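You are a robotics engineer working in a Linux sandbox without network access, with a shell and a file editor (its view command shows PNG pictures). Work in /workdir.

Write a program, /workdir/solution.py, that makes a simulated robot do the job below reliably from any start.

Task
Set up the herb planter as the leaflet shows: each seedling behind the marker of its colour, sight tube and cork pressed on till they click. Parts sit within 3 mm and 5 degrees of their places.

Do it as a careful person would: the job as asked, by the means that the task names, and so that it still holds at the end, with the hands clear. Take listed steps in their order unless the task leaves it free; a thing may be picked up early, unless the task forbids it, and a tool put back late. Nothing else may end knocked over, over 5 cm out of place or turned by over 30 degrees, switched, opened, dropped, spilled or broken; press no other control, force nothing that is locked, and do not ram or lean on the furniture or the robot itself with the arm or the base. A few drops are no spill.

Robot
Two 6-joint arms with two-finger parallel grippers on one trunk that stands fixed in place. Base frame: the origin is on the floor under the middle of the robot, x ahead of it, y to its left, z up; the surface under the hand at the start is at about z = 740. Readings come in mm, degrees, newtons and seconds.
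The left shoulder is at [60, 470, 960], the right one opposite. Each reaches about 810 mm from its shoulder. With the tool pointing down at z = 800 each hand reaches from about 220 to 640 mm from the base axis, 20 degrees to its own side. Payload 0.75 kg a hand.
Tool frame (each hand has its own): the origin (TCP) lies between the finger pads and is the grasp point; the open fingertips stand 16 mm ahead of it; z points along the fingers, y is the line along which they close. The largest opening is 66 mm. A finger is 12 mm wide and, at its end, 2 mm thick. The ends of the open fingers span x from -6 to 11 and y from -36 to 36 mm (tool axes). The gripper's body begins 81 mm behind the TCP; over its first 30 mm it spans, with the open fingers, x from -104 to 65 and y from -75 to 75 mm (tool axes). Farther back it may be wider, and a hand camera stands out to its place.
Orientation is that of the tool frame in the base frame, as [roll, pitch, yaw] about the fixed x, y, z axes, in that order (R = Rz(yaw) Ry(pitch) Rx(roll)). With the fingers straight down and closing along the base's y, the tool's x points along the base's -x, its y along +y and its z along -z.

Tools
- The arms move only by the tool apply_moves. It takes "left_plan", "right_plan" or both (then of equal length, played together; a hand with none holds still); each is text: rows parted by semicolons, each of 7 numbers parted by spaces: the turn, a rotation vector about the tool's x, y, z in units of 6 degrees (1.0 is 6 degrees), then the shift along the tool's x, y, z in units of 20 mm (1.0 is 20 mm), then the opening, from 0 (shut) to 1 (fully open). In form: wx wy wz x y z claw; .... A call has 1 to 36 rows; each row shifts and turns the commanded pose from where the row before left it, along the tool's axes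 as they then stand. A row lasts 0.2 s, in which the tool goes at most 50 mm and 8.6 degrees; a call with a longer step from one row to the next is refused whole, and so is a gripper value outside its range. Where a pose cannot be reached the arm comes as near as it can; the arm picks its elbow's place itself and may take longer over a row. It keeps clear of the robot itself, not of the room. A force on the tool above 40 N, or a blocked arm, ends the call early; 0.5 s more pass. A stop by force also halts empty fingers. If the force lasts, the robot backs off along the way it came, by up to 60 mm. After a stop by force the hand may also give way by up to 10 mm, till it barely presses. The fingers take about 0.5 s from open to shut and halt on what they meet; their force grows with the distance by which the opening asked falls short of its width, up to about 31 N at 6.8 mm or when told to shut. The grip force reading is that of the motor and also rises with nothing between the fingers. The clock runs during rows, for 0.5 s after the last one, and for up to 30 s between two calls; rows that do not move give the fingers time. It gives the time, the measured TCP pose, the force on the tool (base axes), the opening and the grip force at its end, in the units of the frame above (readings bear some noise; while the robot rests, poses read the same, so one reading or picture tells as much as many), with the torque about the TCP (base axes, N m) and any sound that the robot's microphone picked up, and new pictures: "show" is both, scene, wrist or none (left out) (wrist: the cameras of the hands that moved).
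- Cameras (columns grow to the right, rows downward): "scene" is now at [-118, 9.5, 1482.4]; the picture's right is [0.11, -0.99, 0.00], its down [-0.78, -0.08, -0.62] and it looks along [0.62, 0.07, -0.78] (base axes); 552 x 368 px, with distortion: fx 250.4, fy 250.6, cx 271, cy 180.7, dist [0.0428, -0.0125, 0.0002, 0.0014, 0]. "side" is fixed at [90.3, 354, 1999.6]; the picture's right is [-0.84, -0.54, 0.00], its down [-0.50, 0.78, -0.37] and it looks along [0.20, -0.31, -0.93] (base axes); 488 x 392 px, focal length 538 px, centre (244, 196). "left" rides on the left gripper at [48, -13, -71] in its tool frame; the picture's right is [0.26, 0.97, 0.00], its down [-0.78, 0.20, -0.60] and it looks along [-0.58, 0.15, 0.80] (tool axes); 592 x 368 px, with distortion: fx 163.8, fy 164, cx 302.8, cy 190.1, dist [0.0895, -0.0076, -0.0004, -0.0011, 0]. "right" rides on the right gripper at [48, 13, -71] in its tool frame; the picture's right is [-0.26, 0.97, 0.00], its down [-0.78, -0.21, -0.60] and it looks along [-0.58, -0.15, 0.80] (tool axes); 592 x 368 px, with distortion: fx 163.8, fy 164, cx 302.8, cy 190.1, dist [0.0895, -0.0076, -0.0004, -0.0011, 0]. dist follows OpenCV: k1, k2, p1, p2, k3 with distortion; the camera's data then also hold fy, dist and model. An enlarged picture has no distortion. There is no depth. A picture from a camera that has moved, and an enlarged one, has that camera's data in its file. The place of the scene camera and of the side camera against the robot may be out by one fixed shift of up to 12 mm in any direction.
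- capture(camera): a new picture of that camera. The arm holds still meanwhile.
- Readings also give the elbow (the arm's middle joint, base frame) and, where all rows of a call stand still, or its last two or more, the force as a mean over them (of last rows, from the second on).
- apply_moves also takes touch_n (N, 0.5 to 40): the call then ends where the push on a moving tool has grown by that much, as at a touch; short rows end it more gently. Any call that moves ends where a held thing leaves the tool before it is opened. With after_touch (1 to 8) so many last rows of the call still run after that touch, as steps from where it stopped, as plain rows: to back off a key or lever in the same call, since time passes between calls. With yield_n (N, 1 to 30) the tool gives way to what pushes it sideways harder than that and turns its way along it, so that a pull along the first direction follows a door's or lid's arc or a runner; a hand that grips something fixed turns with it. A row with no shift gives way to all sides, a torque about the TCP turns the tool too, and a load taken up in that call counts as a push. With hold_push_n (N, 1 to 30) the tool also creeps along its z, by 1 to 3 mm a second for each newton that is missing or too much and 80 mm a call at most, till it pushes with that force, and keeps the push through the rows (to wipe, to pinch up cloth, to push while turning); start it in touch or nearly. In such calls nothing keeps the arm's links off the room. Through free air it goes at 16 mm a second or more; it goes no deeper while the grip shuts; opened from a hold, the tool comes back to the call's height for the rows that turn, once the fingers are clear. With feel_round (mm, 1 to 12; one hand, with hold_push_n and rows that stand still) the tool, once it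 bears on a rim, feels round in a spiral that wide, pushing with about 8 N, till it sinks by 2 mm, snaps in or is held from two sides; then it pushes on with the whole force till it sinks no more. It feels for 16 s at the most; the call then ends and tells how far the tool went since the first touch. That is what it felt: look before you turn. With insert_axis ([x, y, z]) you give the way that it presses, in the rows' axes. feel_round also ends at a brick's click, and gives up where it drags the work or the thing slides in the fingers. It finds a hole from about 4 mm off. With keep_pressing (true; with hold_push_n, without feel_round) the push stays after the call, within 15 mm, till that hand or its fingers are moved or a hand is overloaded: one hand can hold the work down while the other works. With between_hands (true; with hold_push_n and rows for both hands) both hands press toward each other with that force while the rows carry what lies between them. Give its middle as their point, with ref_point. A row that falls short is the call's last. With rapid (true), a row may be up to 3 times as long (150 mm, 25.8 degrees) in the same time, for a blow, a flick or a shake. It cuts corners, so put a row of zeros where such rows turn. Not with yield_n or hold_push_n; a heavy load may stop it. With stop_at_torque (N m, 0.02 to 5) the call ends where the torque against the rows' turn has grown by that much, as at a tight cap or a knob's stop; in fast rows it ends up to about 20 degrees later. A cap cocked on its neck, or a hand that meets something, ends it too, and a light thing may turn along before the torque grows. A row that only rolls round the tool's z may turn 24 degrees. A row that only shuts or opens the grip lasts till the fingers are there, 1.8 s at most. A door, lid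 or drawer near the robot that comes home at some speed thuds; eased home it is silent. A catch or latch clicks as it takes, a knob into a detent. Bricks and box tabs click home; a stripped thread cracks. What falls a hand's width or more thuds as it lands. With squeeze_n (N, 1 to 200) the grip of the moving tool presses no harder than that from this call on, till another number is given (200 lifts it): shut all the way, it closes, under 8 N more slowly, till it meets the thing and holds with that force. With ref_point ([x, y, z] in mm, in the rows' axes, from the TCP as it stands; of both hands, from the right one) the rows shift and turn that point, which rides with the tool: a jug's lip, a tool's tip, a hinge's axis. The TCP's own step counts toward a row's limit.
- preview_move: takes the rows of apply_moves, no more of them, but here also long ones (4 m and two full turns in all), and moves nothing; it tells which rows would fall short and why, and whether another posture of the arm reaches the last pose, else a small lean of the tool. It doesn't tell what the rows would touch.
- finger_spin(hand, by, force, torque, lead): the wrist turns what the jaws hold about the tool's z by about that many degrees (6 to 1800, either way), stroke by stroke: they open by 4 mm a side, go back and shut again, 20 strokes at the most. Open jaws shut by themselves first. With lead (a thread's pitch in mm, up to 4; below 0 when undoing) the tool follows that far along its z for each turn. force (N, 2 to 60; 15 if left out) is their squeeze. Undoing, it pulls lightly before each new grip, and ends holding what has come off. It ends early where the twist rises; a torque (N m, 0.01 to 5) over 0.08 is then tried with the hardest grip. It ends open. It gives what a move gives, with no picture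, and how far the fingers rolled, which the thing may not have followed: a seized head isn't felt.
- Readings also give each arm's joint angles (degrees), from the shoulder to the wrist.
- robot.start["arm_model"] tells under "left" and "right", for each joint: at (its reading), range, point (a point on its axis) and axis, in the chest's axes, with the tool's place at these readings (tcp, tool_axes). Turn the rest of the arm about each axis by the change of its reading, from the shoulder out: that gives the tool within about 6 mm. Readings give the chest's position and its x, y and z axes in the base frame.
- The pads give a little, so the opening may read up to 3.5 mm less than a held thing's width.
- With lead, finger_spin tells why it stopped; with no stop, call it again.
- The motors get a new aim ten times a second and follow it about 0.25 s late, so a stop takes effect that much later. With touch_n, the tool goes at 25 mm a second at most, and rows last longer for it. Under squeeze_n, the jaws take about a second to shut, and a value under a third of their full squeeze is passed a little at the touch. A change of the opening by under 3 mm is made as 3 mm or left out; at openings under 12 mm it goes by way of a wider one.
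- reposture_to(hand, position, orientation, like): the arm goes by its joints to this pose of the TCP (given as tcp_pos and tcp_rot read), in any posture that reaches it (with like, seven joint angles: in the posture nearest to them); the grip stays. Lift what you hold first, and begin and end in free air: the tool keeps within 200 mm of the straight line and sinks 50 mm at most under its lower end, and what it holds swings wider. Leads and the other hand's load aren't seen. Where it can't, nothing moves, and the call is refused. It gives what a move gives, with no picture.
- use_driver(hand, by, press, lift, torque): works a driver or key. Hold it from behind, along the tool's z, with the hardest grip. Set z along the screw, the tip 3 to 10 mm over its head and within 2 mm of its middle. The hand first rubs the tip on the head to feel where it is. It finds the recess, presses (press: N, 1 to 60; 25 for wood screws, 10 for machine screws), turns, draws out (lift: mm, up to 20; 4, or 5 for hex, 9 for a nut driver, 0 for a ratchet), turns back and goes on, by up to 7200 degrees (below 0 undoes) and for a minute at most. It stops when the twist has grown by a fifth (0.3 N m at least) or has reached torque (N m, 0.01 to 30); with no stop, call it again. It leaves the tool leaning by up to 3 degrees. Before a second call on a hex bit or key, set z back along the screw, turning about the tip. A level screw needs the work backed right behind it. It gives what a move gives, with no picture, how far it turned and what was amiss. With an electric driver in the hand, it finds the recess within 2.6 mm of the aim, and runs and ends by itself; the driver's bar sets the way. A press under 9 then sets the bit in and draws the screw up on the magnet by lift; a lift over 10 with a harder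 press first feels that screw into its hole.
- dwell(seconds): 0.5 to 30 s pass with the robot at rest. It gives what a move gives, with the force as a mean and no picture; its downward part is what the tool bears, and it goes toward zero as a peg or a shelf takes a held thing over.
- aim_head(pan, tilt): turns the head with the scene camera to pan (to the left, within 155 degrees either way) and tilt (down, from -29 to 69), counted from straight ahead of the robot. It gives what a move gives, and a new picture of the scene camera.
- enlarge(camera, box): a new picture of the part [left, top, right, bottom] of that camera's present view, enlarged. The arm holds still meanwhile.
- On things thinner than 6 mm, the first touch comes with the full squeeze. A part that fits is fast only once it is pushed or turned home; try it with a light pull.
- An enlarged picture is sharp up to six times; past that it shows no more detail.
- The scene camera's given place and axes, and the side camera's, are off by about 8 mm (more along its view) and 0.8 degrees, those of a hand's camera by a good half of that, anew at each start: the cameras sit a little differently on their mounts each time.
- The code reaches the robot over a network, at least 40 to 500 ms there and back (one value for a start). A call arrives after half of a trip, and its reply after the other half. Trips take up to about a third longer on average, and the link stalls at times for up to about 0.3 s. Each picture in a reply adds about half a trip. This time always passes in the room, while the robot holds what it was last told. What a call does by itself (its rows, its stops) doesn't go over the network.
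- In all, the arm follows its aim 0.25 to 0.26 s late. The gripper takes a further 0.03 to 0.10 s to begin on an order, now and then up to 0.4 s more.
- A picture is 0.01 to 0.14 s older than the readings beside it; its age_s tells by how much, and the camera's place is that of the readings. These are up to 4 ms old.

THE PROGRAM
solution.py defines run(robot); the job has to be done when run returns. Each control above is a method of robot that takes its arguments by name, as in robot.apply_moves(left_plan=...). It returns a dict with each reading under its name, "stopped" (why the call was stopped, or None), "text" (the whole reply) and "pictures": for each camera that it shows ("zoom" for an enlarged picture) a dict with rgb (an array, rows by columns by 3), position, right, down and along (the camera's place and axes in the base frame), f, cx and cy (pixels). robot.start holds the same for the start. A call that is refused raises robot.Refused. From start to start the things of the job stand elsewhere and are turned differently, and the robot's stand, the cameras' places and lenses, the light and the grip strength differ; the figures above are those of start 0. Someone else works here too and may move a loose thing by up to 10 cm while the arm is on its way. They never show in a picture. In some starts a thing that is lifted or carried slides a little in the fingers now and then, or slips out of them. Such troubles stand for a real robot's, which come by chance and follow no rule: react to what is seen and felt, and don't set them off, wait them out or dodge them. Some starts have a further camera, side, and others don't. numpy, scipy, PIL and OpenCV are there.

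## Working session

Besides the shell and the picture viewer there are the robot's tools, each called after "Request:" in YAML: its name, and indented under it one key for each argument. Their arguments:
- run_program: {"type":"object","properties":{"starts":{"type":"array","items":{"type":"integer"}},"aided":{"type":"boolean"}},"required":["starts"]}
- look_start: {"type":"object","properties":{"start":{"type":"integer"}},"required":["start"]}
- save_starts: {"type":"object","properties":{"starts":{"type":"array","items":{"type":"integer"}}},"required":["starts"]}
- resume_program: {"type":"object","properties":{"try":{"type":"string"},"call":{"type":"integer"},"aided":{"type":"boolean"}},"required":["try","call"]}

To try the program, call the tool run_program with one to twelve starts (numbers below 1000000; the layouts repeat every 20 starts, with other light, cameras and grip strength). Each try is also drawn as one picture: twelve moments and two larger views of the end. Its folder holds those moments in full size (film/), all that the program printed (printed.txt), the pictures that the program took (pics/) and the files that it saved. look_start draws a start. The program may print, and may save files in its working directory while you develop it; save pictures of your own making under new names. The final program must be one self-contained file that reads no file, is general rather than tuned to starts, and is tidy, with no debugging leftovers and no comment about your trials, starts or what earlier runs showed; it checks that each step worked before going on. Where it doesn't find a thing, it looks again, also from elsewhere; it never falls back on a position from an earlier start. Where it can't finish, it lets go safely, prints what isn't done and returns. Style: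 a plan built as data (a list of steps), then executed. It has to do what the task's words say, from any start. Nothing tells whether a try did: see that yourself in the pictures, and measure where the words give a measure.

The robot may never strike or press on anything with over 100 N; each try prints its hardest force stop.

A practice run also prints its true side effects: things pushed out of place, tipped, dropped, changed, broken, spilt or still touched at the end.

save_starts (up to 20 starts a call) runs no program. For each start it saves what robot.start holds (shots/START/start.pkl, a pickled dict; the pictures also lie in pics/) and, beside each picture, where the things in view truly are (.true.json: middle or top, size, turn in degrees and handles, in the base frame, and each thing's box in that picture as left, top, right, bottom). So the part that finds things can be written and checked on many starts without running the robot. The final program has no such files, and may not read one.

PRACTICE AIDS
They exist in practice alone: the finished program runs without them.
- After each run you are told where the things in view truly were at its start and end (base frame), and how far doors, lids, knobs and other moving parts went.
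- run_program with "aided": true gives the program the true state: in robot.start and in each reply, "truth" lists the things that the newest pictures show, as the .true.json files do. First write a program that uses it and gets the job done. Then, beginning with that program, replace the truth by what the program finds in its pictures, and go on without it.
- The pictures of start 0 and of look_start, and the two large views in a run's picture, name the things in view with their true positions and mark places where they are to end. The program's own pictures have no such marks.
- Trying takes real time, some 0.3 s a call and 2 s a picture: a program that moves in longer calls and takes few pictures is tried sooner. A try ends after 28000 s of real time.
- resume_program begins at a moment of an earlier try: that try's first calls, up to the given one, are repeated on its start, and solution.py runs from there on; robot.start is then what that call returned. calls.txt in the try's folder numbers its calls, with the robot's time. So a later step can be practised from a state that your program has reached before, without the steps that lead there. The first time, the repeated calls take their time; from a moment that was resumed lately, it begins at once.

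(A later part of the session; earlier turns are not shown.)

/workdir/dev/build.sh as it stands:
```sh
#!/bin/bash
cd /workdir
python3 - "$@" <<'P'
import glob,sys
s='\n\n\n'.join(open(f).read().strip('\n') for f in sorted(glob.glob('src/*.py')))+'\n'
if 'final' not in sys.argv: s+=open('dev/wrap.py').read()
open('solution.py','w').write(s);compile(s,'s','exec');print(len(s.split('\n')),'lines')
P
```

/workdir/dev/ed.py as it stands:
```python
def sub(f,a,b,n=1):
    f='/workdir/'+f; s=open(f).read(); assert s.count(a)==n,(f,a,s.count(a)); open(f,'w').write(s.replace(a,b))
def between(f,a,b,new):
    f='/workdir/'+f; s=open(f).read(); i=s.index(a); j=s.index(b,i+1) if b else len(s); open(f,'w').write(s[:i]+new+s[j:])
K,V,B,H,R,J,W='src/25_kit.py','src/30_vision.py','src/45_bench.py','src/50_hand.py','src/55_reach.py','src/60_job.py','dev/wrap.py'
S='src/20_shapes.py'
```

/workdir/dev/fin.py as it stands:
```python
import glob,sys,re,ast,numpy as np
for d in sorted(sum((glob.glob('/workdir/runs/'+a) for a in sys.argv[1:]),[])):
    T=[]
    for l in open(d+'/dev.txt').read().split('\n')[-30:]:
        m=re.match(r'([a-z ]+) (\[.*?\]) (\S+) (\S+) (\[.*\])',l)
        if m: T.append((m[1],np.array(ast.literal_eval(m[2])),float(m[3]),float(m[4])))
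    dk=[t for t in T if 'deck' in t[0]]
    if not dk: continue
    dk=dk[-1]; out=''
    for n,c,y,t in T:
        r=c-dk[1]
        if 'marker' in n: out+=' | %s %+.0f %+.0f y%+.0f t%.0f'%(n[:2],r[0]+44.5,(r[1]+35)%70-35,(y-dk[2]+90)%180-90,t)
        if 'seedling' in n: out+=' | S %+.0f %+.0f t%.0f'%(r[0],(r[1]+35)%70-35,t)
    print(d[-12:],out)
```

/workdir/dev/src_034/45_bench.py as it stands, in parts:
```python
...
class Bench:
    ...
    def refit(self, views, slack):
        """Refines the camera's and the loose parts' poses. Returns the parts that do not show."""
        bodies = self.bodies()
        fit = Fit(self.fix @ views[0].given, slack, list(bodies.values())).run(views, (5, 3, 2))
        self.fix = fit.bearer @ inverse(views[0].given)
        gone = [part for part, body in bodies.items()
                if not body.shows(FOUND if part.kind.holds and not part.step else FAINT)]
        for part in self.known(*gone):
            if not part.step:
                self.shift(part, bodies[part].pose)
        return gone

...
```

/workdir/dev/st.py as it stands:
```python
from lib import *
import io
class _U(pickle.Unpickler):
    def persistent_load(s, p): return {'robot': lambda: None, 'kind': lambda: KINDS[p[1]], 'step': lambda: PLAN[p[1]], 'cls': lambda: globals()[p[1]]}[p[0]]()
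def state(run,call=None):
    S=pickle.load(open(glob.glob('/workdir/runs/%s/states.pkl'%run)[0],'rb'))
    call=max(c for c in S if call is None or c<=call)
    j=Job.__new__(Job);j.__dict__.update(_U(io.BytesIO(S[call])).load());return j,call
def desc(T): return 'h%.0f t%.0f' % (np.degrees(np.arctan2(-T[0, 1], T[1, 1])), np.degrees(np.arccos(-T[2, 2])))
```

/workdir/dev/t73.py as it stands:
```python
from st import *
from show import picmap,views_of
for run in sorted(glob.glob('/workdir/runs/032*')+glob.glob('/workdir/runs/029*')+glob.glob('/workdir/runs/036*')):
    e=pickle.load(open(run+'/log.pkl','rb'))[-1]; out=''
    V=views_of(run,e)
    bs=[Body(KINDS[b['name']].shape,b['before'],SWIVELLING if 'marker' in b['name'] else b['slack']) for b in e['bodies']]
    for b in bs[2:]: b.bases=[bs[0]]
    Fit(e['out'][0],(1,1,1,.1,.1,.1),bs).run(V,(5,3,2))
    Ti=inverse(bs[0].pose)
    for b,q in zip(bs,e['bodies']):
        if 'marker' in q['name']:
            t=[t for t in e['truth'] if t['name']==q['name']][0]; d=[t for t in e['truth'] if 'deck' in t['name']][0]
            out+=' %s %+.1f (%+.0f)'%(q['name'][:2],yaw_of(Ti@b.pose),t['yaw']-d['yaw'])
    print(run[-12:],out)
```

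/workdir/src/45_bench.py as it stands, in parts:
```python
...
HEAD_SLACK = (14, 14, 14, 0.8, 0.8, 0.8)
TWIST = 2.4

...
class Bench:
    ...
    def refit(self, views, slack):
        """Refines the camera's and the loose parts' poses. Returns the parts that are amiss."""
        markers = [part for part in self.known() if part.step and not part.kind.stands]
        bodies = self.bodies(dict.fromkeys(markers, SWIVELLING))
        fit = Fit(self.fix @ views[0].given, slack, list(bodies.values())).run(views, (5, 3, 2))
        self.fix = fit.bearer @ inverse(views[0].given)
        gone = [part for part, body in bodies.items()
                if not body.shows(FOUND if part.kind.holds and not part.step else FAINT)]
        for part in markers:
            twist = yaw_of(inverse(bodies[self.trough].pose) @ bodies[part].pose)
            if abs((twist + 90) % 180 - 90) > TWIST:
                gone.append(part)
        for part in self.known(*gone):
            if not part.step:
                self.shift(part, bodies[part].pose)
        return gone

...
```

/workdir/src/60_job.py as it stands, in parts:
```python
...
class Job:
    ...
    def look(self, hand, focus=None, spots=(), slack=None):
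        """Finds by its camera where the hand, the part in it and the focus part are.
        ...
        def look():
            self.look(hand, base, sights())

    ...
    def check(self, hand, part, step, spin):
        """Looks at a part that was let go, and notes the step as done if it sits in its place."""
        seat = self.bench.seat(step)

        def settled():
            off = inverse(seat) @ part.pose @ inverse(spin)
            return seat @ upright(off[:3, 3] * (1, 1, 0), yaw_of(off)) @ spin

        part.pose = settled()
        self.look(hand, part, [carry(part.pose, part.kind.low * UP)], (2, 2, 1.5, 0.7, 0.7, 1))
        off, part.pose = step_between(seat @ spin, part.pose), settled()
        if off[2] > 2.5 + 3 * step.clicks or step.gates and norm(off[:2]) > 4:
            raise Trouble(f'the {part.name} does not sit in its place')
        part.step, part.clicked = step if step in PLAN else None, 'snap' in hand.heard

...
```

Request:
run_program:
  starts: [246,248,250,266,268,270,254,243,252,257,259,241]
  aided: true

```text
start 246: the program ran to its end; ended at 1244 s after 716 calls; force stops 0; side effects: none; picture: runs/036_start246/film.png
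truly, at the start (base frame, mm): level float middle [490.0, 245.0, 785.0], turned -90.0 degrees; bamboo deck middle [494.0, 45.0, 763.0], turned -90.0 degrees; slotted plant pot middle [405.0, 240.0, 771.0], turned -90.0 degrees; basil seedling middle [405.0, -73.0, 790.0], turned -90.0 degrees; basil marker middle [630.0, -160.0, 779.0], turned -90.0 degrees; slotted plant pot middle [405.0, 157.0, 771.0], turned -90.0 degrees; chives seedling middle [405.0, -143.0, 797.0], turned -90.0 degrees; chives marker middle [490.0, -160.0, 779.0], turned -90.0 degrees; slotted plant pot middle [405.0, 74.0, 771.0], turned -90.0 degrees; parsley seedling middle [405.0, -3.0, 787.0], turned -90.0 degrees; parsley marker middle [560.0, -160.0, 779.0], turned -90.0 degrees; clear sight tube middle [635.0, 245.0, 774.0], turned -90.0 degrees; cork stopper middle [565.0, 247.0, 765.0], turned -90.0 degrees; knurled gland nut middle [433.0, -275.0, 747.0], turned -90.0 degrees; knurled gland nut middle [502.0, -275.0, 747.0], turned -90.0 degrees; potting board middle [530.0, 45.0, 754.0], turned -90.0 degrees
truly, at the end (base frame, mm): level float middle [610.0, 169.0, 792.0], turned -90.0 degrees; bamboo deck middle [609.0, 46.0, 807.0], turned -91.0 degrees; slotted plant pot middle [610.0, 115.0, 805.0], turned -63.0 degrees; basil seedling middle [611.0, 115.0, 828.0], turned -37.0 degrees; basil marker middle [565.0, 116.0, 807.0], turned -90.0 degrees; slotted plant pot middle [609.0, 45.0, 805.0], turned -21.0 degrees; chives seedling middle [609.0, 44.0, 835.0], turned -46.0 degrees; chives marker middle [565.0, 45.0, 807.0], turned -91.0 degrees; slotted plant pot middle [609.0, -24.0, 805.0], turned -137.0 degrees; parsley seedling middle [610.0, -24.0, 825.0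], turned -46.0 degrees; parsley marker middle [565.0, -24.0, 807.0], turned -90.0 degrees; clear sight tube middle [610.0, 169.0, 835.0], turned -90.0 degrees; cork stopper middle [608.0, -77.0, 813.0], turned -166.0 degrees; green index cap middle [412.0, -452.0, 747.0], turned -90.0 degrees; red index cap middle [412.0, -512.0, 747.0], turned -90.0 degrees; knurled gland nut middle [433.0, -275.0, 747.0], turned -90.0 degrees

start 248: the program ran to its end; ended at 1128 s after 622 calls; force stops 0; side effects: none; picture: runs/036_start248/film.png
truly, at the start (base frame, mm): level float middle [440.0, 145.0, 785.0], turned -90.0 degrees; bamboo deck middle [444.0, -55.0, 763.0], turned -90.0 degrees; slotted plant pot middle [355.0, 140.0, 771.0], turned -90.0 degrees; basil seedling middle [355.0, -173.0, 790.0], turned -90.0 degrees; basil marker middle [580.0, -260.0, 779.0], turned -90.0 degrees; slotted plant pot middle [355.0, 57.0, 771.0], turned -90.0 degrees; chives seedling middle [355.0, -243.0, 797.0], turned -90.0 degrees; chives marker middle [440.0, -260.0, 779.0], turned -90.0 degrees; slotted plant pot middle [355.0, -26.0, 771.0], turned -90.0 degrees; parsley seedling middle [355.0, -103.0, 787.0], turned -90.0 degrees; parsley marker middle [510.0, -260.0, 779.0], turned -90.0 degrees; clear sight tube middle [585.0, 145.0, 774.0], turned -90.0 degrees; cork stopper middle [515.0, 147.0, 765.0], turned -90.0 degrees; knurled gland nut middle [383.0, -375.0, 747.0], turned -90.0 degrees; knurled gland nut middle [452.0, -375.0, 747.0], turned -90.0 degrees; potting board middle [480.0, -55.0, 754.0], turned -90.0 degrees
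truly, at the end (base frame, mm): level float middle [560.0, 68.0, 792.0], turned -74.0 degrees; bamboo deck middle [560.0, -55.0, 807.0], turned -90.0 degrees; slotted plant pot middle [560.0, 14.0, 805.0], turned -90.0 degrees; basil seedling middle [560.0, 14.0, 828.0], turned -95.0 degrees; basil marker middle [515.0, 14.0, 807.0], turned -90.0 degrees; slotted plant pot middle [560.0, -56.0, 805.0], turned -119.0 degrees; chives seedling middle [561.0, -56.0, 835.0], turned -35.0 degrees; chives marker middle [515.0, -55.0, 807.0], turned -90.0 degrees; slotted plant pot middle [561.0, -125.0, 805.0], turned -90.0 degrees; parsley seedling middle [561.0, -125.0, 825.0], turned -105.0 degrees; parsley marker middle [516.0, -124.0, 807.0], turned -90.0 degrees; clear sight tube middle [559.0, 68.0, 835.0], turned -91.0 degrees; cork stopper middle [561.0, -178.0, 813.0], turned 160.0 degrees; knurled gland nut middle [383.0, -375.0, 747.0], turned -90.0 degrees; knurled gland nut middle [452.0, -375.0, 747.0], turned -90.0 degrees; green index cap middle [362.0, -552.0, 747.0], turned -90.0 degrees

start 250: the program ran to its end; ended at 1027 s after 642 calls; force stops 0; side effects: none; picture: runs/036_start250/film.png
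truly, at the start (base frame, mm): level float middle [440.0, 245.0, 785.0], turned -90.0 degrees; bamboo deck middle [444.0, 45.0, 763.0], turned -90.0 degrees; slotted plant pot middle [355.0, 240.0, 771.0], turned -90.0 degrees; basil seedling middle [355.0, -73.0, 790.0], turned -90.0 degrees; basil marker middle [580.0, -160.0, 779.0], turned -90.0 degrees; slotted plant pot middle [355.0, 157.0, 771.0], turned -90.0 degrees; chives seedling middle [355.0, -143.0, 797.0], turned -90.0 degrees; chives marker middle [440.0, -160.0, 779.0], turned -90.0 degrees; slotted plant pot middle [355.0, 74.0, 771.0], turned -90.0 degrees; parsley seedling middle [355.0, -3.0, 787.0], turned -90.0 degrees; parsley marker middle [510.0, -160.0, 779.0], turned -90.0 degrees; clear sight tube middle [585.0, 245.0, 774.0], turned -90.0 degrees; cork stopper middle [515.0, 247.0, 765.0], turned -90.0 degrees; knurled gland nut middle [383.0, -275.0, 747.0], turned -90.0 degrees; knurled gland nut middle [452.0, -275.0, 747.0], turned -90.0 degrees; knurled gland nut middle [521.0, -275.0, 747.0], turned -90.0 degrees
truly, at the end (base frame, mm): level float middle [560.0, 167.0, 792.0], turned -89.0 degrees; bamboo deck middle [561.0, 44.0, 807.0], turned -90.0 degrees; slotted plant pot middle [562.0, 113.0, 805.0], turned -66.0 degrees; basil seedling middle [562.0, 113.0, 828.0], turned -85.0 degrees; basil marker middle [516.0, 114.0, 807.0], turned -91.0 degrees; slotted plant pot middle [562.0, 44.0, 805.0], turned -43.0 degrees; chives seedling middle [562.0, 43.0, 835.0], turned -51.0 degrees; chives marker middle [516.0, 45.0, 807.0], turned -89.0 degrees; slotted plant pot middle [561.0, -25.0, 805.0], turned -41.0 degrees; parsley seedling middle [561.0, -25.0, 825.0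], turned -66.0 degrees; parsley marker middle [516.0, -26.0, 807.0], turned -89.0 degrees; clear sight tube middle [561.0, 167.0, 835.0], turned -100.0 degrees; cork stopper middle [561.0, -79.0, 813.0], turned -158.0 degrees; green index cap middle [362.0, -452.0, 747.0], turned -90.0 degrees; red index cap middle [362.0, -512.0, 747.0], turned -90.0 degrees; knurled gland nut middle [383.0, -275.0, 747.0], turned -90.0 degrees

start 266: the program ran to its end; ended at 1166 s after 696 calls; force stops 0; side effects: none; picture: runs/036_start266/film.png
truly, at the start (base frame, mm): level float middle [490.0, 245.0, 785.0], turned -90.0 degrees; bamboo deck middle [494.0, 45.0, 763.0], turned -90.0 degrees; slotted plant pot middle [405.0, 240.0, 771.0], turned -90.0 degrees; basil seedling middle [405.0, -73.0, 790.0], turned -90.0 degrees; basil marker middle [630.0, -160.0, 779.0], turned -90.0 degrees; slotted plant pot middle [405.0, 157.0, 771.0], turned -90.0 degrees; chives seedling middle [405.0, -143.0, 797.0], turned -90.0 degrees; chives marker middle [490.0, -160.0, 779.0], turned -90.0 degrees; slotted plant pot middle [405.0, 74.0, 771.0], turned -90.0 degrees; parsley seedling middle [405.0, -3.0, 787.0], turned -90.0 degrees; parsley marker middle [560.0, -160.0, 779.0], turned -90.0 degrees; clear sight tube middle [635.0, 245.0, 774.0], turned -90.0 degrees; cork stopper middle [565.0, 247.0, 765.0], turned -90.0 degrees; knurled gland nut middle [433.0, -275.0, 747.0], turned -90.0 degrees; breakfast tray middle [538.0, 444.0, 756.0], turned -90.0 degrees; knurled gland nut middle [502.0, -275.0, 747.0], turned -90.0 degrees
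truly, at the end (base frame, mm): level float middle [611.0, 168.0, 792.0], turned -87.0 degrees; bamboo deck middle [610.0, 45.0, 807.0], turned -90.0 degrees; slotted plant pot middle [611.0, 115.0, 805.0], turned 145.0 degrees; basil seedling middle [610.0, 115.0, 828.0], turned -37.0 degrees; basil marker middle [566.0, 115.0, 807.0], turned -88.0 degrees; slotted plant pot middle [611.0, 45.0, 805.0], turned -21.0 degrees; chives seedling middle [611.0, 45.0, 835.0], turned -48.0 degrees; chives marker middle [566.0, 45.0, 807.0], turned -93.0 degrees; slotted plant pot middle [610.0, -24.0, 805.0], turned -45.0 degrees; parsley seedling middle [611.0, -24.0, 825.0], turned -45.0 degrees; parsley marker middle [566.0, -25.0, 807.0], turned -89.0 degrees; clear sight tube middle [610.0, 168.0, 835.0], turned -103.0 degrees; cork stopper middle [610.0, -78.0, 813.0], turned -151.0 degrees; green index cap middle [412.0, -452.0, 747.0], turned -90.0 degrees; red index cap middle [412.0, -512.0, 747.0], turned -90.0 degrees; knurled gland nut middle [433.0, -275.0, 747.0], turned -90.0 degrees

start 268: the program ran to its end; ended at 1058 s after 669 calls; force stops 0; side effects: none; picture: runs/036_start268/film.png
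truly, at the start (base frame, mm): level float middle [440.0, 145.0, 785.0], turned -90.0 degrees; bamboo deck middle [444.0, -55.0, 763.0], turned -90.0 degrees; slotted plant pot middle [355.0, 140.0, 771.0], turned -90.0 degrees; basil seedling middle [355.0, -173.0, 790.0], turned -90.0 degrees; basil marker middle [580.0, -260.0, 779.0], turned -90.0 degrees; slotted plant pot middle [355.0, 57.0, 771.0], turned -90.0 degrees; chives seedling middle [355.0, -243.0, 797.0], turned -90.0 degrees; chives marker middle [440.0, -260.0, 779.0], turned -90.0 degrees; slotted plant pot middle [355.0, -26.0, 771.0], turned -90.0 degrees; parsley seedling middle [355.0, -103.0, 787.0], turned -90.0 degrees; parsley marker middle [510.0, -260.0, 779.0], turned -90.0 degrees; clear sight tube middle [585.0, 145.0, 774.0], turned -90.0 degrees; cork stopper middle [515.0, 147.0, 765.0], turned -90.0 degrees; potting board middle [480.0, -55.0, 754.0], turned -90.0 degrees; blue planter trough middle [553.0, -55.0, 777.0], turned -90.0 degrees; knurled gland nut middle [383.0, -375.0, 747.0], turned -90.0 degrees
truly, at the end (base frame, mm): level float middle [560.0, 67.0, 792.0], turned -111.0 degrees; bamboo deck middle [559.0, -56.0, 807.0], turned -90.0 degrees; slotted plant pot middle [559.0, 14.0, 805.0], turned -97.0 degrees; basil seedling middle [559.0, 13.0, 828.0], turned -84.0 degrees; basil marker middle [516.0, 15.0, 807.0], turned -89.0 degrees; slotted plant pot middle [560.0, -56.0, 805.0], turned -118.0 degrees; chives seedling middle [560.0, -55.0, 835.0], turned -165.0 degrees; chives marker middle [516.0, -55.0, 807.0], turned -89.0 degrees; slotted plant pot middle [560.0, -125.0, 805.0], turned -89.0 degrees; parsley seedling middle [560.0, -125.0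, 825.0], turned -114.0 degrees; parsley marker middle [516.0, -125.0, 807.0], turned -90.0 degrees; clear sight tube middle [559.0, 67.0, 835.0], turned -89.0 degrees; cork stopper middle [559.0, -179.0, 813.0], turned -173.0 degrees; knurled gland nut middle [383.0, -375.0, 747.0], turned -90.0 degrees; green index cap middle [362.0, -552.0, 747.0], turned -90.0 degrees; knurled gland nut middle [452.0, -375.0, 747.0], turned -90.0 degrees

start 270: the program ran to its end; ended at 1059 s after 629 calls; force stops 0; side effects: none; picture: runs/036_start270/film.png
truly, at the start (base frame, mm): level float middle [440.0, 245.0, 785.0], turned -90.0 degrees; bamboo deck middle [444.0, 45.0, 763.0], turned -90.0 degrees; slotted plant pot middle [355.0, 240.0, 771.0], turned -90.0 degrees; basil seedling middle [355.0, -73.0, 790.0], turned -90.0 degrees; basil marker middle [580.0, -160.0, 779.0], turned -90.0 degrees; slotted plant pot middle [355.0, 157.0, 771.0], turned -90.0 degrees; chives seedling middle [355.0, -143.0, 797.0], turned -90.0 degrees; chives marker middle [440.0, -160.0, 779.0], turned -90.0 degrees; slotted plant pot middle [355.0, 74.0, 771.0], turned -90.0 degrees; parsley seedling middle [355.0, -3.0, 787.0], turned -90.0 degrees; parsley marker middle [510.0, -160.0, 779.0], turned -90.0 degrees; clear sight tube middle [585.0, 245.0, 774.0], turned -90.0 degrees; cork stopper middle [515.0, 247.0, 765.0], turned -90.0 degrees; potting board middle [480.0, 45.0, 754.0], turned -90.0 degrees; blue planter trough middle [553.0, 45.0, 777.0], turned -90.0 degrees; knurled gland nut middle [383.0, -275.0, 747.0], turned -90.0 degrees
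truly, at the end (base frame, mm): level float middle [561.0, 168.0, 792.0], turned -91.0 degrees; bamboo deck middle [561.0, 44.0, 807.0], turned -90.0 degrees; slotted plant pot middle [562.0, 114.0, 805.0], turned -62.0 degrees; basil seedling middle [562.0, 113.0, 828.0], turned -85.0 degrees; basil marker middle [517.0, 115.0, 807.0], turned -90.0 degrees; slotted plant pot middle [562.0, 44.0, 805.0], turned -46.0 degrees; chives seedling middle [561.0, 44.0, 835.0], turned -45.0 degrees; chives marker middle [516.0, 45.0, 807.0], turned -90.0 degrees; slotted plant pot middle [560.0, -25.0, 805.0], turned -50.0 degrees; parsley seedling middle [561.0, -25.0, 825.0], turned -65.0 degrees; parsley marker middle [516.0, -25.0, 807.0], turned -89.0 degrees; clear sight tube middle [561.0, 167.0, 835.0], turned -100.0 degrees; cork stopper middle [560.0, -79.0, 813.0], turned -169.0 degrees; green index cap middle [362.0, -452.0, 747.0], turned -90.0 degrees; red index cap middle [362.0, -512.0, 747.0], turned -90.0 degrees; knurled gland nut middle [383.0, -275.0, 747.0], turned -90.0 degrees

start 254: the program ran to its end; ended at 916 s after 583 calls; force stops 0; side effects: none; picture: runs/036_start254/film.png
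truly, at the start (base frame, mm): level float middle [390.0, 95.0, 785.0], turned -90.0 degrees; bamboo deck middle [394.0, -105.0, 763.0], turned -90.0 degrees; slotted plant pot middle [305.0, 90.0, 771.0], turned -90.0 degrees; basil seedling middle [305.0, -223.0, 790.0], turned -90.0 degrees; basil marker middle [530.0, -310.0, 779.0], turned -90.0 degrees; slotted plant pot middle [305.0, 7.0, 771.0], turned -90.0 degrees; chives seedling middle [305.0, -293.0, 797.0], turned -90.0 degrees; chives marker middle [390.0, -310.0, 779.0], turned -90.0 degrees; slotted plant pot middle [305.0, -76.0, 771.0], turned -90.0 degrees; parsley seedling middle [305.0, -153.0, 787.0], turned -90.0 degrees; parsley marker middle [460.0, -310.0, 779.0], turned -90.0 degrees; clear sight tube middle [535.0, 95.0, 774.0], turned -90.0 degrees; cork stopper middle [465.0, 97.0, 765.0], turned -90.0 degrees; potting board middle [430.0, -105.0, 754.0], turned -90.0 degrees; blue planter trough middle [503.0, -105.0, 777.0], turned -90.0 degrees; knurled gland nut middle [333.0, -425.0, 747.0], turned -90.0 degrees
truly, at the end (base frame, mm): level float middle [511.0, 18.0, 792.0], turned -106.0 degrees; bamboo deck middle [512.0, -105.0, 807.0], turned -90.0 degrees; slotted plant pot middle [512.0, -35.0, 805.0], turned -103.0 degrees; basil seedling middle [513.0, -35.0, 828.0], turned -35.0 degrees; basil marker middle [466.0, -35.0, 807.0], turned -90.0 degrees; slotted plant pot middle [512.0, -105.0, 805.0], turned -90.0 degrees; chives seedling middle [512.0, -104.0, 835.0], turned -96.0 degrees; chives marker middle [466.0, -105.0, 807.0], turned -90.0 degrees; slotted plant pot middle [512.0, -174.0, 805.0], turned -100.0 degrees; parsley seedling middle [512.0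, -174.0, 825.0], turned -105.0 degrees; parsley marker middle [466.0, -174.0, 807.0], turned -90.0 degrees; clear sight tube middle [512.0, 18.0, 835.0], turned -99.0 degrees; cork stopper middle [511.0, -228.0, 813.0], turned -19.0 degrees; knurled gland nut middle [333.0, -425.0, 747.0], turned -90.0 degrees; knurled gland nut middle [402.0, -425.0, 747.0], turned -90.0 degrees; breakfast tray middle [438.0, 294.0, 756.0], turned -90.0 degrees

start 243: the program ran to its end; ended at 1048 s after 676 calls; force stops 0; side effects: none; picture: runs/036_start243/film.png
truly, at the start (base frame, mm): level float middle [390.0, 145.0, 785.0], turned -90.0 degrees; bamboo deck middle [394.0, -55.0, 763.0], turned -90.0 degrees; slotted plant pot middle [305.0, 140.0, 771.0], turned -90.0 degrees; basil seedling middle [305.0, -173.0, 790.0], turned -90.0 degrees; basil marker middle [530.0, -260.0, 779.0], turned -90.0 degrees; slotted plant pot middle [305.0, 57.0, 771.0], turned -90.0 degrees; chives seedling middle [305.0, -243.0, 797.0], turned -90.0 degrees; chives marker middle [390.0, -260.0, 779.0], turned -90.0 degrees; slotted plant pot middle [305.0, -26.0, 771.0], turned -90.0 degrees; parsley seedling middle [305.0, -103.0, 787.0], turned -90.0 degrees; parsley marker middle [460.0, -260.0, 779.0], turned -90.0 degrees; clear sight tube middle [535.0, 145.0, 774.0], turned -90.0 degrees; cork stopper middle [465.0, 147.0, 765.0], turned -90.0 degrees; potting board middle [430.0, -55.0, 754.0], turned -90.0 degrees; knurled gland nut middle [333.0, -375.0, 747.0], turned -90.0 degrees; knurled gland nut middle [402.0, -375.0, 747.0], turned -90.0 degrees
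truly, at the end (base frame, mm): level float middle [510.0, 68.0, 792.0], turned -90.0 degrees; bamboo deck middle [510.0, -55.0, 807.0], turned -90.0 degrees; slotted plant pot middle [511.0, 16.0, 805.0], turned -113.0 degrees; basil seedling middle [510.0, 15.0, 828.0], turned -98.0 degrees; basil marker middle [466.0, 15.0, 807.0], turned -90.0 degrees; slotted plant pot middle [511.0, -54.0, 805.0], turned -112.0 degrees; chives seedling middle [511.0, -54.0, 835.0], turned -45.0 degrees; chives marker middle [466.0, -55.0, 807.0], turned -90.0 degrees; slotted plant pot middle [511.0, -125.0, 805.0], turned -91.0 degrees; parsley seedling middle [511.0, -124.0, 825.0], turned -106.0 degrees; parsley marker middle [465.0, -126.0, 807.0], turned -90.0 degrees; clear sight tube middle [511.0, 68.0, 835.0], turned -101.0 degrees; cork stopper middle [510.0, -178.0, 813.0], turned -170.0 degrees; knurled gland nut middle [333.0, -375.0, 747.0], turned -90.0 degrees; knurled gland nut middle [402.0, -375.0, 747.0], turned -90.0 degrees; green index cap middle [312.0, -552.0, 747.0], turned -90.0 degrees

start 252: the program ran to its end; ended at 1099 s after 635 calls; force stops 0; side effects: none; picture: runs/036_start252/film.png
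truly, at the start (base frame, mm): level float middle [440.0, 245.0, 785.0], turned -90.0 degrees; bamboo deck middle [444.0, 45.0, 763.0], turned -90.0 degrees; slotted plant pot middle [355.0, 240.0, 771.0], turned -90.0 degrees; basil seedling middle [355.0, -73.0, 790.0], turned -90.0 degrees; basil marker middle [580.0, -160.0, 779.0], turned -90.0 degrees; slotted plant pot middle [355.0, 157.0, 771.0], turned -90.0 degrees; chives seedling middle [355.0, -143.0, 797.0], turned -90.0 degrees; chives marker middle [440.0, -160.0, 779.0], turned -90.0 degrees; slotted plant pot middle [355.0, 74.0, 771.0], turned -90.0 degrees; parsley seedling middle [355.0, -3.0, 787.0], turned -90.0 degrees; parsley marker middle [510.0, -160.0, 779.0], turned -90.0 degrees; clear sight tube middle [585.0, 245.0, 774.0], turned -90.0 degrees; cork stopper middle [515.0, 247.0, 765.0], turned -90.0 degrees; knurled gland nut middle [383.0, -275.0, 747.0], turned -90.0 degrees; potting board middle [480.0, 45.0, 754.0], turned -90.0 degrees; knurled gland nut middle [452.0, -275.0, 747.0], turned -90.0 degrees
truly, at the end (base frame, mm): level float middle [561.0, 168.0, 792.0], turned -82.0 degrees; bamboo deck middle [561.0, 44.0, 807.0], turned -90.0 degrees; slotted plant pot middle [562.0, 115.0, 805.0], turned -138.0 degrees; basil seedling middle [562.0, 114.0, 828.0], turned -94.0 degrees; basil marker middle [517.0, 114.0, 807.0], turned -91.0 degrees; slotted plant pot middle [561.0, 43.0, 805.0], turned -140.0 degrees; chives seedling middle [561.0, 43.0, 835.0], turned -50.0 degrees; chives marker middle [516.0, 45.0, 807.0], turned -90.0 degrees; slotted plant pot middle [561.0, -26.0, 805.0], turned -43.0 degrees; parsley seedling middle [561.0, -27.0, 825.0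], turned -67.0 degrees; parsley marker middle [516.0, -24.0, 807.0], turned -90.0 degrees; clear sight tube middle [562.0, 167.0, 835.0], turned -91.0 degrees; cork stopper middle [561.0, -79.0, 813.0], turned -169.0 degrees; green index cap middle [362.0, -452.0, 747.0], turned -90.0 degrees; red index cap middle [362.0, -512.0, 747.0], turned -90.0 degrees; knurled gland nut middle [383.0, -275.0, 747.0], turned -90.0 degrees

start 257: the program ran to its end; ended at 1192 s after 631 calls; force stops 0; side effects: none; picture: runs/036_start257/film.png
truly, at the start (base frame, mm): level float middle [390.0, 195.0, 785.0], turned -90.0 degrees; bamboo deck middle [394.0, -5.0, 763.0], turned -90.0 degrees; slotted plant pot middle [305.0, 190.0, 771.0], turned -90.0 degrees; basil seedling middle [305.0, -123.0, 790.0], turned -90.0 degrees; basil marker middle [530.0, -210.0, 779.0], turned -90.0 degrees; slotted plant pot middle [305.0, 107.0, 771.0], turned -90.0 degrees; chives seedling middle [305.0, -193.0, 797.0], turned -90.0 degrees; chives marker middle [390.0, -210.0, 779.0], turned -90.0 degrees; slotted plant pot middle [305.0, 24.0, 771.0], turned -90.0 degrees; parsley seedling middle [305.0, -53.0, 787.0], turned -90.0 degrees; parsley marker middle [460.0, -210.0, 779.0], turned -90.0 degrees; clear sight tube middle [535.0, 195.0, 774.0], turned -90.0 degrees; cork stopper middle [465.0, 197.0, 765.0], turned -90.0 degrees; breakfast tray middle [438.0, 394.0, 756.0], turned -90.0 degrees; potting board middle [430.0, -5.0, 754.0], turned -90.0 degrees; blue planter trough middle [503.0, -5.0, 777.0], turned -90.0 degrees
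truly, at the end (base frame, mm): level float middle [510.0, 117.0, 792.0], turned -91.0 degrees; bamboo deck middle [510.0, -6.0, 807.0], turned -90.0 degrees; slotted plant pot middle [511.0, 63.0, 805.0], turned -120.0 degrees; basil seedling middle [511.0, 63.0, 828.0], turned -85.0 degrees; basil marker middle [466.0, 64.0, 807.0], turned -89.0 degrees; slotted plant pot middle [510.0, -6.0, 805.0], turned -110.0 degrees; chives seedling middle [510.0, -6.0, 835.0], turned -36.0 degrees; chives marker middle [466.0, -6.0, 807.0], turned -90.0 degrees; slotted plant pot middle [510.0, -76.0, 805.0], turned -100.0 degrees; parsley seedling middle [510.0, -76.0, 825.0], turned -106.0 degrees; parsley marker middle [466.0, -76.0, 807.0], turned -90.0 degrees; clear sight tube middle [510.0, 117.0, 835.0], turned -110.0 degrees; cork stopper middle [510.0, -129.0, 813.0], turned -137.0 degrees; knurled gland nut middle [333.0, -325.0, 747.0], turned -90.0 degrees; green index cap middle [312.0, -502.0, 747.0], turned -90.0 degrees; knurled gland nut middle [402.0, -325.0, 747.0], turned -90.0 degrees

start 259: the program ran to its end; ended at 1268 s after 771 calls; force stops 0; side effects: none; picture: runs/036_start259/film.png
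truly, at the start (base frame, mm): level float middle [440.0, 195.0, 785.0], turned -90.0 degrees; bamboo deck middle [444.0, -5.0, 763.0], turned -90.0 degrees; slotted plant pot middle [355.0, 190.0, 771.0], turned -90.0 degrees; basil seedling middle [355.0, -123.0, 790.0], turned -90.0 degrees; basil marker middle [580.0, -210.0, 779.0], turned -90.0 degrees; slotted plant pot middle [355.0, 107.0, 771.0], turned -90.0 degrees; chives seedling middle [355.0, -193.0, 797.0], turned -90.0 degrees; chives marker middle [440.0, -210.0, 779.0], turned -90.0 degrees; slotted plant pot middle [355.0, 24.0, 771.0], turned -90.0 degrees; parsley seedling middle [355.0, -53.0, 787.0], turned -90.0 degrees; parsley marker middle [510.0, -210.0, 779.0], turned -90.0 degrees; clear sight tube middle [585.0, 195.0, 774.0], turned -90.0 degrees; cork stopper middle [515.0, 197.0, 765.0], turned -90.0 degrees; potting board middle [480.0, -5.0, 754.0], turned -90.0 degrees; knurled gland nut middle [383.0, -325.0, 747.0], turned -90.0 degrees; blue planter trough middle [553.0, -5.0, 777.0], turned -90.0 degrees
truly, at the end (base frame, mm): level float middle [561.0, 118.0, 792.0], turned -89.0 degrees; bamboo deck middle [561.0, -5.0, 807.0], turned -90.0 degrees; slotted plant pot middle [562.0, 65.0, 805.0], turned -64.0 degrees; basil seedling middle [562.0, 65.0, 828.0], turned -96.0 degrees; basil marker middle [517.0, 65.0, 807.0], turned -92.0 degrees; slotted plant pot middle [560.0, -4.0, 805.0], turned -94.0 degrees; chives seedling middle [560.0, -4.0, 835.0], turned -46.0 degrees; chives marker middle [516.0, -4.0, 807.0], turned -91.0 degrees; slotted plant pot middle [561.0, -74.0, 805.0], turned -88.0 degrees; parsley seedling middle [562.0, -74.0, 825.0],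 turned -65.0 degrees; parsley marker middle [515.0, -75.0, 807.0], turned -88.0 degrees; clear sight tube middle [562.0, 118.0, 835.0], turned -100.0 degrees; cork stopper middle [560.0, -128.0, 813.0], turned -157.0 degrees; knurled gland nut middle [383.0, -325.0, 747.0], turned -90.0 degrees; green index cap middle [362.0, -502.0, 747.0], turned -90.0 degrees; knurled gland nut middle [452.0, -325.0, 747.0], turned -90.0 degrees

start 241: the program ran to its end; ended at 1060 s after 599 calls; force stops 0; side effects: none; picture: runs/036_start241/film.png
truly, at the start (base frame, mm): level float middle [390.0, 195.0, 785.0], turned -90.0 degrees; bamboo deck middle [394.0, -5.0, 763.0], turned -90.0 degrees; slotted plant pot middle [305.0, 190.0, 771.0], turned -90.0 degrees; basil seedling middle [305.0, -123.0, 790.0], turned -90.0 degrees; basil marker middle [530.0, -210.0, 779.0], turned -90.0 degrees; slotted plant pot middle [305.0, 107.0, 771.0], turned -90.0 degrees; chives seedling middle [305.0, -193.0, 797.0], turned -90.0 degrees; chives marker middle [390.0, -210.0, 779.0], turned -90.0 degrees; slotted plant pot middle [305.0, 24.0, 771.0], turned -90.0 degrees; parsley seedling middle [305.0, -53.0, 787.0], turned -90.0 degrees; parsley marker middle [460.0, -210.0, 779.0], turned -90.0 degrees; clear sight tube middle [535.0, 195.0, 774.0], turned -90.0 degrees; cork stopper middle [465.0, 197.0, 765.0], turned -90.0 degrees; knurled gland nut middle [402.0, -325.0, 747.0], turned -90.0 degrees; knurled gland nut middle [471.0, -325.0, 747.0], turned -90.0 degrees; knurled gland nut middle [333.0, -325.0, 747.0], turned -90.0 degrees
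truly, at the end (base frame, mm): level float middle [510.0, 118.0, 792.0], turned -91.0 degrees; bamboo deck middle [510.0, -4.0, 807.0], turned -90.0 degrees; slotted plant pot middle [510.0, 66.0, 805.0], turned -119.0 degrees; basil seedling middle [511.0, 65.0, 828.0], turned -83.0 degrees; basil marker middle [466.0, 65.0, 807.0], turned -90.0 degrees; slotted plant pot middle [511.0, -4.0, 805.0], turned -109.0 degrees; chives seedling middle [512.0, -4.0, 835.0], turned -36.0 degrees; chives marker middle [466.0, -4.0, 807.0], turned -90.0 degrees; slotted plant pot middle [511.0, -73.0, 805.0], turned -90.0 degrees; parsley seedling middle [511.0, -73.0, 825.0], turned -104.0 degrees; parsley marker middle [465.0, -75.0, 807.0], turned -90.0 degrees; clear sight tube middle [510.0, 119.0, 835.0], turned -100.0 degrees; cork stopper middle [511.0, -127.0, 813.0], turned 103.0 degrees; knurled gland nut middle [333.0, -325.0, 747.0], turned -90.0 degrees; green index cap middle [312.0, -502.0, 747.0], turned -90.0 degrees; knurled gland nut middle [402.0, -325.0, 747.0], turned -90.0 degrees
```

```bash
cd /workdir; cp -r src dev/src_036; python3 dev/fin.py '036*'; N=12 W=140 dev/tr '036*' | grep -v "survey missing \[\] \(float 0.[0-9]*\)\? *$\|search float\|search trough\|END real\|planter is set"
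```

```text
036_start241  | S +1 -1 t0 | ba +0 -1 y+0 t0 | S +2 +0 t0 | ch +0 +0 y+0 t0 | S +1 +1 t0 | pa -0 -1 y+0 t0
036_start243  | S +0 +0 t0 | ba +0 +0 y+0 t0 | S +1 +1 t0 | ch +0 +0 y+0 t0 | S +1 +1 t0 | pa -0 -1 y+0 t0
036_start246  | S +2 -1 t0 | ba +0 +0 y+1 t0 | S +0 -2 t0 | ch +0 -1 y+0 t0 | S +1 +0 t0 | pa +0 +0 y+1 t0
036_start248  | S +0 -1 t0 | ba -0 -1 y+0 t0 | S +1 -1 t0 | ch -0 +0 y+0 t0 | S +1 +0 t0 | pa +0 +1 y+0 t0
036_start250  | S +1 -1 t0 | ba -0 +0 y-1 t0 | S +1 -1 t0 | ch -0 +1 y+1 t0 | S +0 +1 t0 | pa -0 +0 y+1 t0
036_start252  | S +1 +0 t0 | ba +0 +0 y-1 t0 | S +0 -1 t0 | ch -0 +1 y+0 t0 | S +0 -1 t0 | pa -0 +2 y+0 t0
036_start254  | S +1 +0 t0 | ba -2 +0 y+0 t0 | S +0 +1 t0 | ch -2 +0 y+0 t0 | S +0 +1 t0 | pa -2 +1 y+0 t0
036_start257  | S +1 -1 t0 | ba +0 +0 y+1 t0 | S +0 +0 t0 | ch +0 +0 y+0 t0 | S +0 +0 t0 | pa +0 +0 y+0 t0
036_start259  | S +1 +0 t0 | ba +0 +0 y-2 t0 | S -1 +1 t0 | ch -0 +1 y-1 t0 | S +1 +1 t0 | pa -2 +0 y+2 t0
036_start266  | S +0 +0 t0 | ba +0 +0 y+2 t0 | S +1 +0 t0 | ch +0 +0 y-3 t0 | S +1 +1 t0 | pa +0 +0 y+1 t0
036_start268  | S +0 -1 t0 | ba +2 +1 y+1 t0 | S +1 +1 t0 | ch +2 +1 y+1 t0 | S +1 +1 t0 | pa +2 +1 y+0 t0
036_start270  | S +1 -1 t0 | ba +0 +1 y+0 t0 | S +0 +0 t0 | ch -0 +1 y+0 t0 | S +0 +1 t0 | pa -0 +1 y+1 t0
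== 036_start241
== 036_start243
Trouble: the right hand cannot reach that far
Trouble: the basil seedling does not sit in its place
== 036_start246
Trouble: the right camera does not show the pot where it was
#345 search pot 0.98/0r 0.64/0r 0.63/0r 0.28/0r 
== 036_start248
Trouble: the right camera does not show the cork where it was
#226 search cork 0.96/0r 0.42/0r 0.38/0r 0.35/0r 
== 036_start250
== 036_start252
== 036_start254
Trouble: the right camera does not show the pot where it was
#241 search pot 0.97/0r 0.36/0r 0.28/0r 0.27/0r 
== 036_start257
Trouble: the cork seems to have been moved
#79 search cork 0.91/0r 0.52/0r 0.49/0r 0.4/0r 
#79 survey missing ['deck'] 
== 036_start259
Trouble: the left camera does not show the pot where it was
#348 search pot 0.96/0r 0.36/0r 0.29/0r 0.28/0r 
 #438 ['stopped in row 7 (right hand): the held thing left the tool; the commanded pose is now the measured one']
#438 SLIP pot at [362.7 9.5 831.7] from [350.7 29.1 752. ] ['travel', 'arrive', 'put'] F [0.2 0.1 0. ]
Trouble: the pot has slipped out of the right hand
#444 search pot 0.96/0r 0.66/0r 0.31/0r 0.25/0r 
== 036_start266
 #73 ['stopped in row 5 (left hand): the held thing left the tool; the commanded pose is now the measured one']
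#73 SLIP deck at [500.8 35.5 852.5] from [494.3 39.2 752. ] ['travel', 'arrive', 'put'] F [ 0.8 -1.2 -3.2]
Trouble: the deck has slipped out of the left hand
#79 search deck 0.98/0r 0.65/0r 0.54/0r 0.51/0r 
#696 search chives marker 0.0/0r 0.0/0r 0.0/0r 0.0/0r 
== 036_start268
Trouble: the right camera does not show the pot where it was
#304 search pot 0.97/0r 0.47/0r 0.39/0r 0.36/0r 
== 036_start270
```

```bash
cd /workdir; n=$(grep -n "cannot reach" runs/036_start243/dev.txt | head -1 | cut -d: -f1); sed -n "$((n-14)),$((n+40))p" runs/036_start243/dev.txt | grep -v " fit" | sed -E 's/ +/ /g; s/\[ /[/g' | cut -c1-150; n=$(grep -n "does not sit" runs/036_start243/dev.txt | head -1 | cut -d: -f1); echo ...;  sed -n "$((n-22)),$((n+3))p" runs/036_start243/dev.txt | sed -E 's/ +/ /g; s/\[ /[/g' | cut -c1-170
```

```text
#168 off [-0.6 0.5 2.2 0.4 0.3 -0.2] gap 24.8 F [-1.2 1.7 0.9]
#171 off [-0. 0.3 1.1 0.1 -0.1 0. ] gap 24.8 F [-0.6 1.7 9.3]
#176 off [-0.1 0.3 1.2 0.1 0.1 -0. ] gap 37.8 F [0.2 -0.2 -2.8]
#176 PRESS tube
#180 line_up 1 [0.2 -0.1 0. 0.2 -0.1 0. ] up 8.4
#184 sink 4 [1.3 -1.6 2. -0.1 -0.4 0. ] F [-0.5 0.9 8.6]
#185 push 8 [0.4 -1.7 1.6 -0.2 -0.2 0.1] F [1.2 -1.5 14.7]
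 #186 ['heard: snap']
#186 push 13 [0.2 -1.1 0.9 -0.1 -0.1 0.1] F [4.7 -5.3 17.9]
#188 FETCH cork [463.5 139.5 752. ] lean 0 right h45 t45 t 317.8
Trouble: the right hand cannot reach that far
#199 survey missing [] float 0.00
#199 FETCH cork [463.6 139.4 752. ] lean 0 left h-28 t20 t 347.7
#207 line_up 2 [0.2 -0.2 0. -0. 0.2 0. ] up 6.4
#208 sink 1 [0.7 -0.1 -1.7 0.1 -0.1 0.1] F [-1.9 3.1 1.2]
#209 shut 30.0
#213 PUT stop (np.float64(-45.0), np.float64(-20.0), np.float64(0.0)) gap 30.2 h-66 t23
#216 off [-0.7 2.4 13.2 -0.2 -1.8 -1.2] gap 30.2 F [-1.9 2.8 0.9]
#219 off [2.3 -1.1 -0.5 0.2 -0.7 -0.3] gap 30.2 F [-4. 7. 1.6]
#224 off [4.2 -3.1 -0.7 0. 0.1 -0.4] gap 43.3 F [3.5 -5.2 -3.2]
#224 FETCH cork [386. -86. 752.] lean 0 right h79 t10 t 392.7
#238 line_up 7 [-0.1 0. 0. 0.3 -0.2 0.1] up 2.9
#240 sink 2 [0.8 0.6 -0.6 0.6 -0.5 -0.1] F [-0.4 -0.1 1.1]
#241 shut 30.4
#245 PUT cork gap 30.4 h35 t12
#248 off [1. 1.4 19.3 0.4 0.1 -0.1] gap 30.4 F [1.3 1.3 1.1]
#251 off [0.4 0. 17.2 0.6 -0.1 -0. ] gap 30.4 F [5.7 3.2 -1.3]
#254 line_up 3 [-0. -0.2 0. 0.6 -0.1 0. ] up 7.7
#256 sink 2 [-0.1 -0.3 -4.9 0.5 0.1 -0.1] F [-3.4 -2.6 0. ]
#258 off [-0.9 0.2 6.9 0.3 1.5 -0.4] gap 30.4 F [-3.4 -2.6 0. ]
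#261 off [-0. 0.2 1.7 -0.7 1.3 0. ] gap 30.4 F [1.3 -0.1 10.3]
#266 off [1.1 1. 0.6 1.6 -4.1 -0.1] gap 43.5 F [1.5 0.6 -2.4]
#266 PRESS cork
#270 line_up 1 [0.1 0.2 0. -0. 0.1 0. ] up 6.7
#273 sink 3 [0.7 1. 1.8 0.1 -0.1 0.1] F [-0.5 0.1 8.2]
#274 push 8 [0.7 0.9 1.6 0.1 -0.1 0.1] F [2.1 0.7 17.3]
...
#422 fit1 left d=[-2. 2.8 2.8 -0.3 0.2 -0.2] 0.90 | basil seedling [0.1 1.5 0. -0. 0. 0. ] 82/0.95
#426 fit1 left d=[-0.2 -1.9 -0.7 0.4 -0.1 0.3] 0.90 | basil seedling [-0.6 -1. 0. 0. -0. 0. ] 337/0.92
#430 line_up 4 [0.3 -0.1 0. 0.5 -0.1 0. ] up 2.7
#431 sink 1 [0. 0.5 -1.5 0.7 -0.1 -0.1] F [-1. 3.3 2.3]
#432 shut 32.1
#434 fit1 left d=[-0.3 -1.9 -1.3 -0.1 -0.2 0.2] 0.91 | basil seedling [-0.8 0.4 -1.6 -0. -0.6 0.1] 285/0.96
#436 PUT basil seedling gap 32.1 h-72 t34
#439 fit2 left d=[2.1 1.1 0.5 0.1 -0.2 0.3] 0.87 | basil seedling [0.6 -0.3 -0.9 -0.1 -0.6 0.3] 215/0.98
#439 off [5. 3.2 42.1 -0.2 0.2 -0. ] gap 32.1 F [-4.9 4.2 -0.6]
#442 fit1 left d=[0. -0.4 -0.2 -0.1 0. -0. ] 0.92 | basil seedling [0. -0.1 -0.1 -0.1 -0.1 0.2] 238/0.93
#442 off [-2. -2.2 39.8 -0.7 0.1 -0.4] gap 32.1 F [-4.3 3.6 -0.1]
#445 line_up 3 [0.2 0.1 0. 0.4 -0.2 0. ] up 4.3
#449 sink 4 [-0.9 0.1 -8.4 0.5 0.3 0. ] F [-4.6 2.4 -0.4]
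#451 fit1 left d=[-0.8 0.5 0.1 -0. -0.2 0. ] 0.87 | basil seedling [-0. 0. -0.3 -0. 0.8 0.1] 197/0.83
#451 off [0.4 1.1 24.6 1.3 -0.6 0.1] gap 32.1 F [-4.6 2.4 -0.4]
#454 fit2 left d=[0.3 -0.2 -0.1 0.1 0. -0.1] 0.82 | basil seedling [0.1 0.1 -0.6 0.3 -0.7 -0.8] 118/0.80
#454 off [0.1 0.4 1.8 -0.2 0.8 0.8] gap 32.1 F [-0.5 0. 1.7]
#455 push 5 [-0.7 1.3 -0.3 0.6 -0.4 -0.2] F [-5.5 3.9 8. ]
#457 fit2 left d=[0.5 -0.5 -0. 0.1 0.1 -0.1] 0.83 | basil seedling [2. -1. -2.9 0.7 0.7 -2.3] 118/0.63
#457 off [0.3 5.5 2.2 1.8 0.7 1.4] gap 32.1 F [-5.5 3.9 8. ]
#462 fit1 left d=[0. 0.2 -0.3 -0.2 0. 0. ] 0.90 | basil seedling [1.6 -0.3 0.4 0.1 0.4 -0. ] 135/0.94
#462 off [1. 3.9 0.4 0.3 0.2 1.5] gap 45.1 F [0.4 -0.3 -2.5]
Trouble: the basil seedling does not sit in its place
#467 survey missing [] float 0.00
#467 FETCH basil seedling [508.4 7.5 790.2] lean 0 right h45 t35 t 746.1
#469 fit1 right d=[2.4 1.3 -0.2 -0.2 0.5 0.2] 0.85 | basil seedling [0.8 1.9 0. -0. 0. 0. ] 47/0.86
```

```bash
cd /workdir; grep -h "where it was\|seems to have" runs/02[6-9]*/dev.txt runs/032*/dev.txt runs/036*/dev.txt | sed -E 's/.*(show the|Trouble: the) //; s/ where it was//; s/ seems to.*//' | sort | uniq -c; cd dev; python3 - <<'P'
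from ed import *
sub(B,"""            if abs((twist + 90) % 180 - 90) > TWIST:
                gone.append(part)
""","""            if abs((twist + 90) % 180 - 90) > TWIST and part not in gone:
                part.step = None
""")
sub(B,'''        """Refines the camera's and the loose parts' poses. Returns the parts that are amiss."""
''','''        """Refines the camera's and the loose parts' poses. Returns the parts that do not show.

        A marker that is twisted in its pocket counts as loose again.
        """
''')
sub(B,"TWIST = 2.4","TWIST = 2.6")
sub(J,"""        part.pose = settled()
        self.look(hand, part, [carry""","""        part.pose = seat @ spin if step.gates else settled()
        self.look(hand, part, [carry""")
P
python3 t73.py | grep 036
```

```text
      4 cork
      1 deck
      1 parsley marker
      8 pot
036_start241  ba -0.3 (+0) ch -0.2 (+0) pa -0.4 (+0)
036_start243  ba +0.0 (+0) ch -0.2 (+0) pa -0.6 (+0)
036_start246  ba +1.2 (+1) ch +0.4 (+0) pa +0.3 (+1)
036_start248  ba +0.2 (+0) ch -0.6 (+0) pa -0.9 (+0)
036_start250  ba +0.8 (-1) ch +1.4 (+1) pa +0.3 (+1)
036_start252  ba +0.6 (-1) ch +1.0 (+0) pa -0.2 (+0)
036_start254  ba +0.2 (+0) ch -0.5 (+0) pa -0.6 (+0)
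036_start257  ba +1.5 (+1) ch +0.4 (+0) pa -0.6 (+0)
036_start259  ba -0.2 (-2) ch -0.2 (-1) pa +1.0 (+2)
036_start266  ba +2.4 (+2) ch -2.8 (-3) pa -0.0 (+1)
036_start268  ba +0.5 (+1) ch +0.3 (+1) pa -1.1 (+0)
036_start270  ba +0.2 (+0) ch +0.6 (+0) pa +0.1 (+1)
```

```bash
cd /workdir; grep -l "parsley marker where it was\|parsley marker seems" runs/0{2,3}*/dev.txt; echo '{"drops":1,"pool":[1],"steps":[0,1],"row0":4,"rows":8,"seed":2}' > dev/opt.json; dev/build.sh
```

```text
runs/022_start3/dev.txt
runs/028_start126/dev.txt
runs/030_start161/dev.txt
runs/030_start170/dev.txt
runs/031_start148/dev.txt
2390 lines
```

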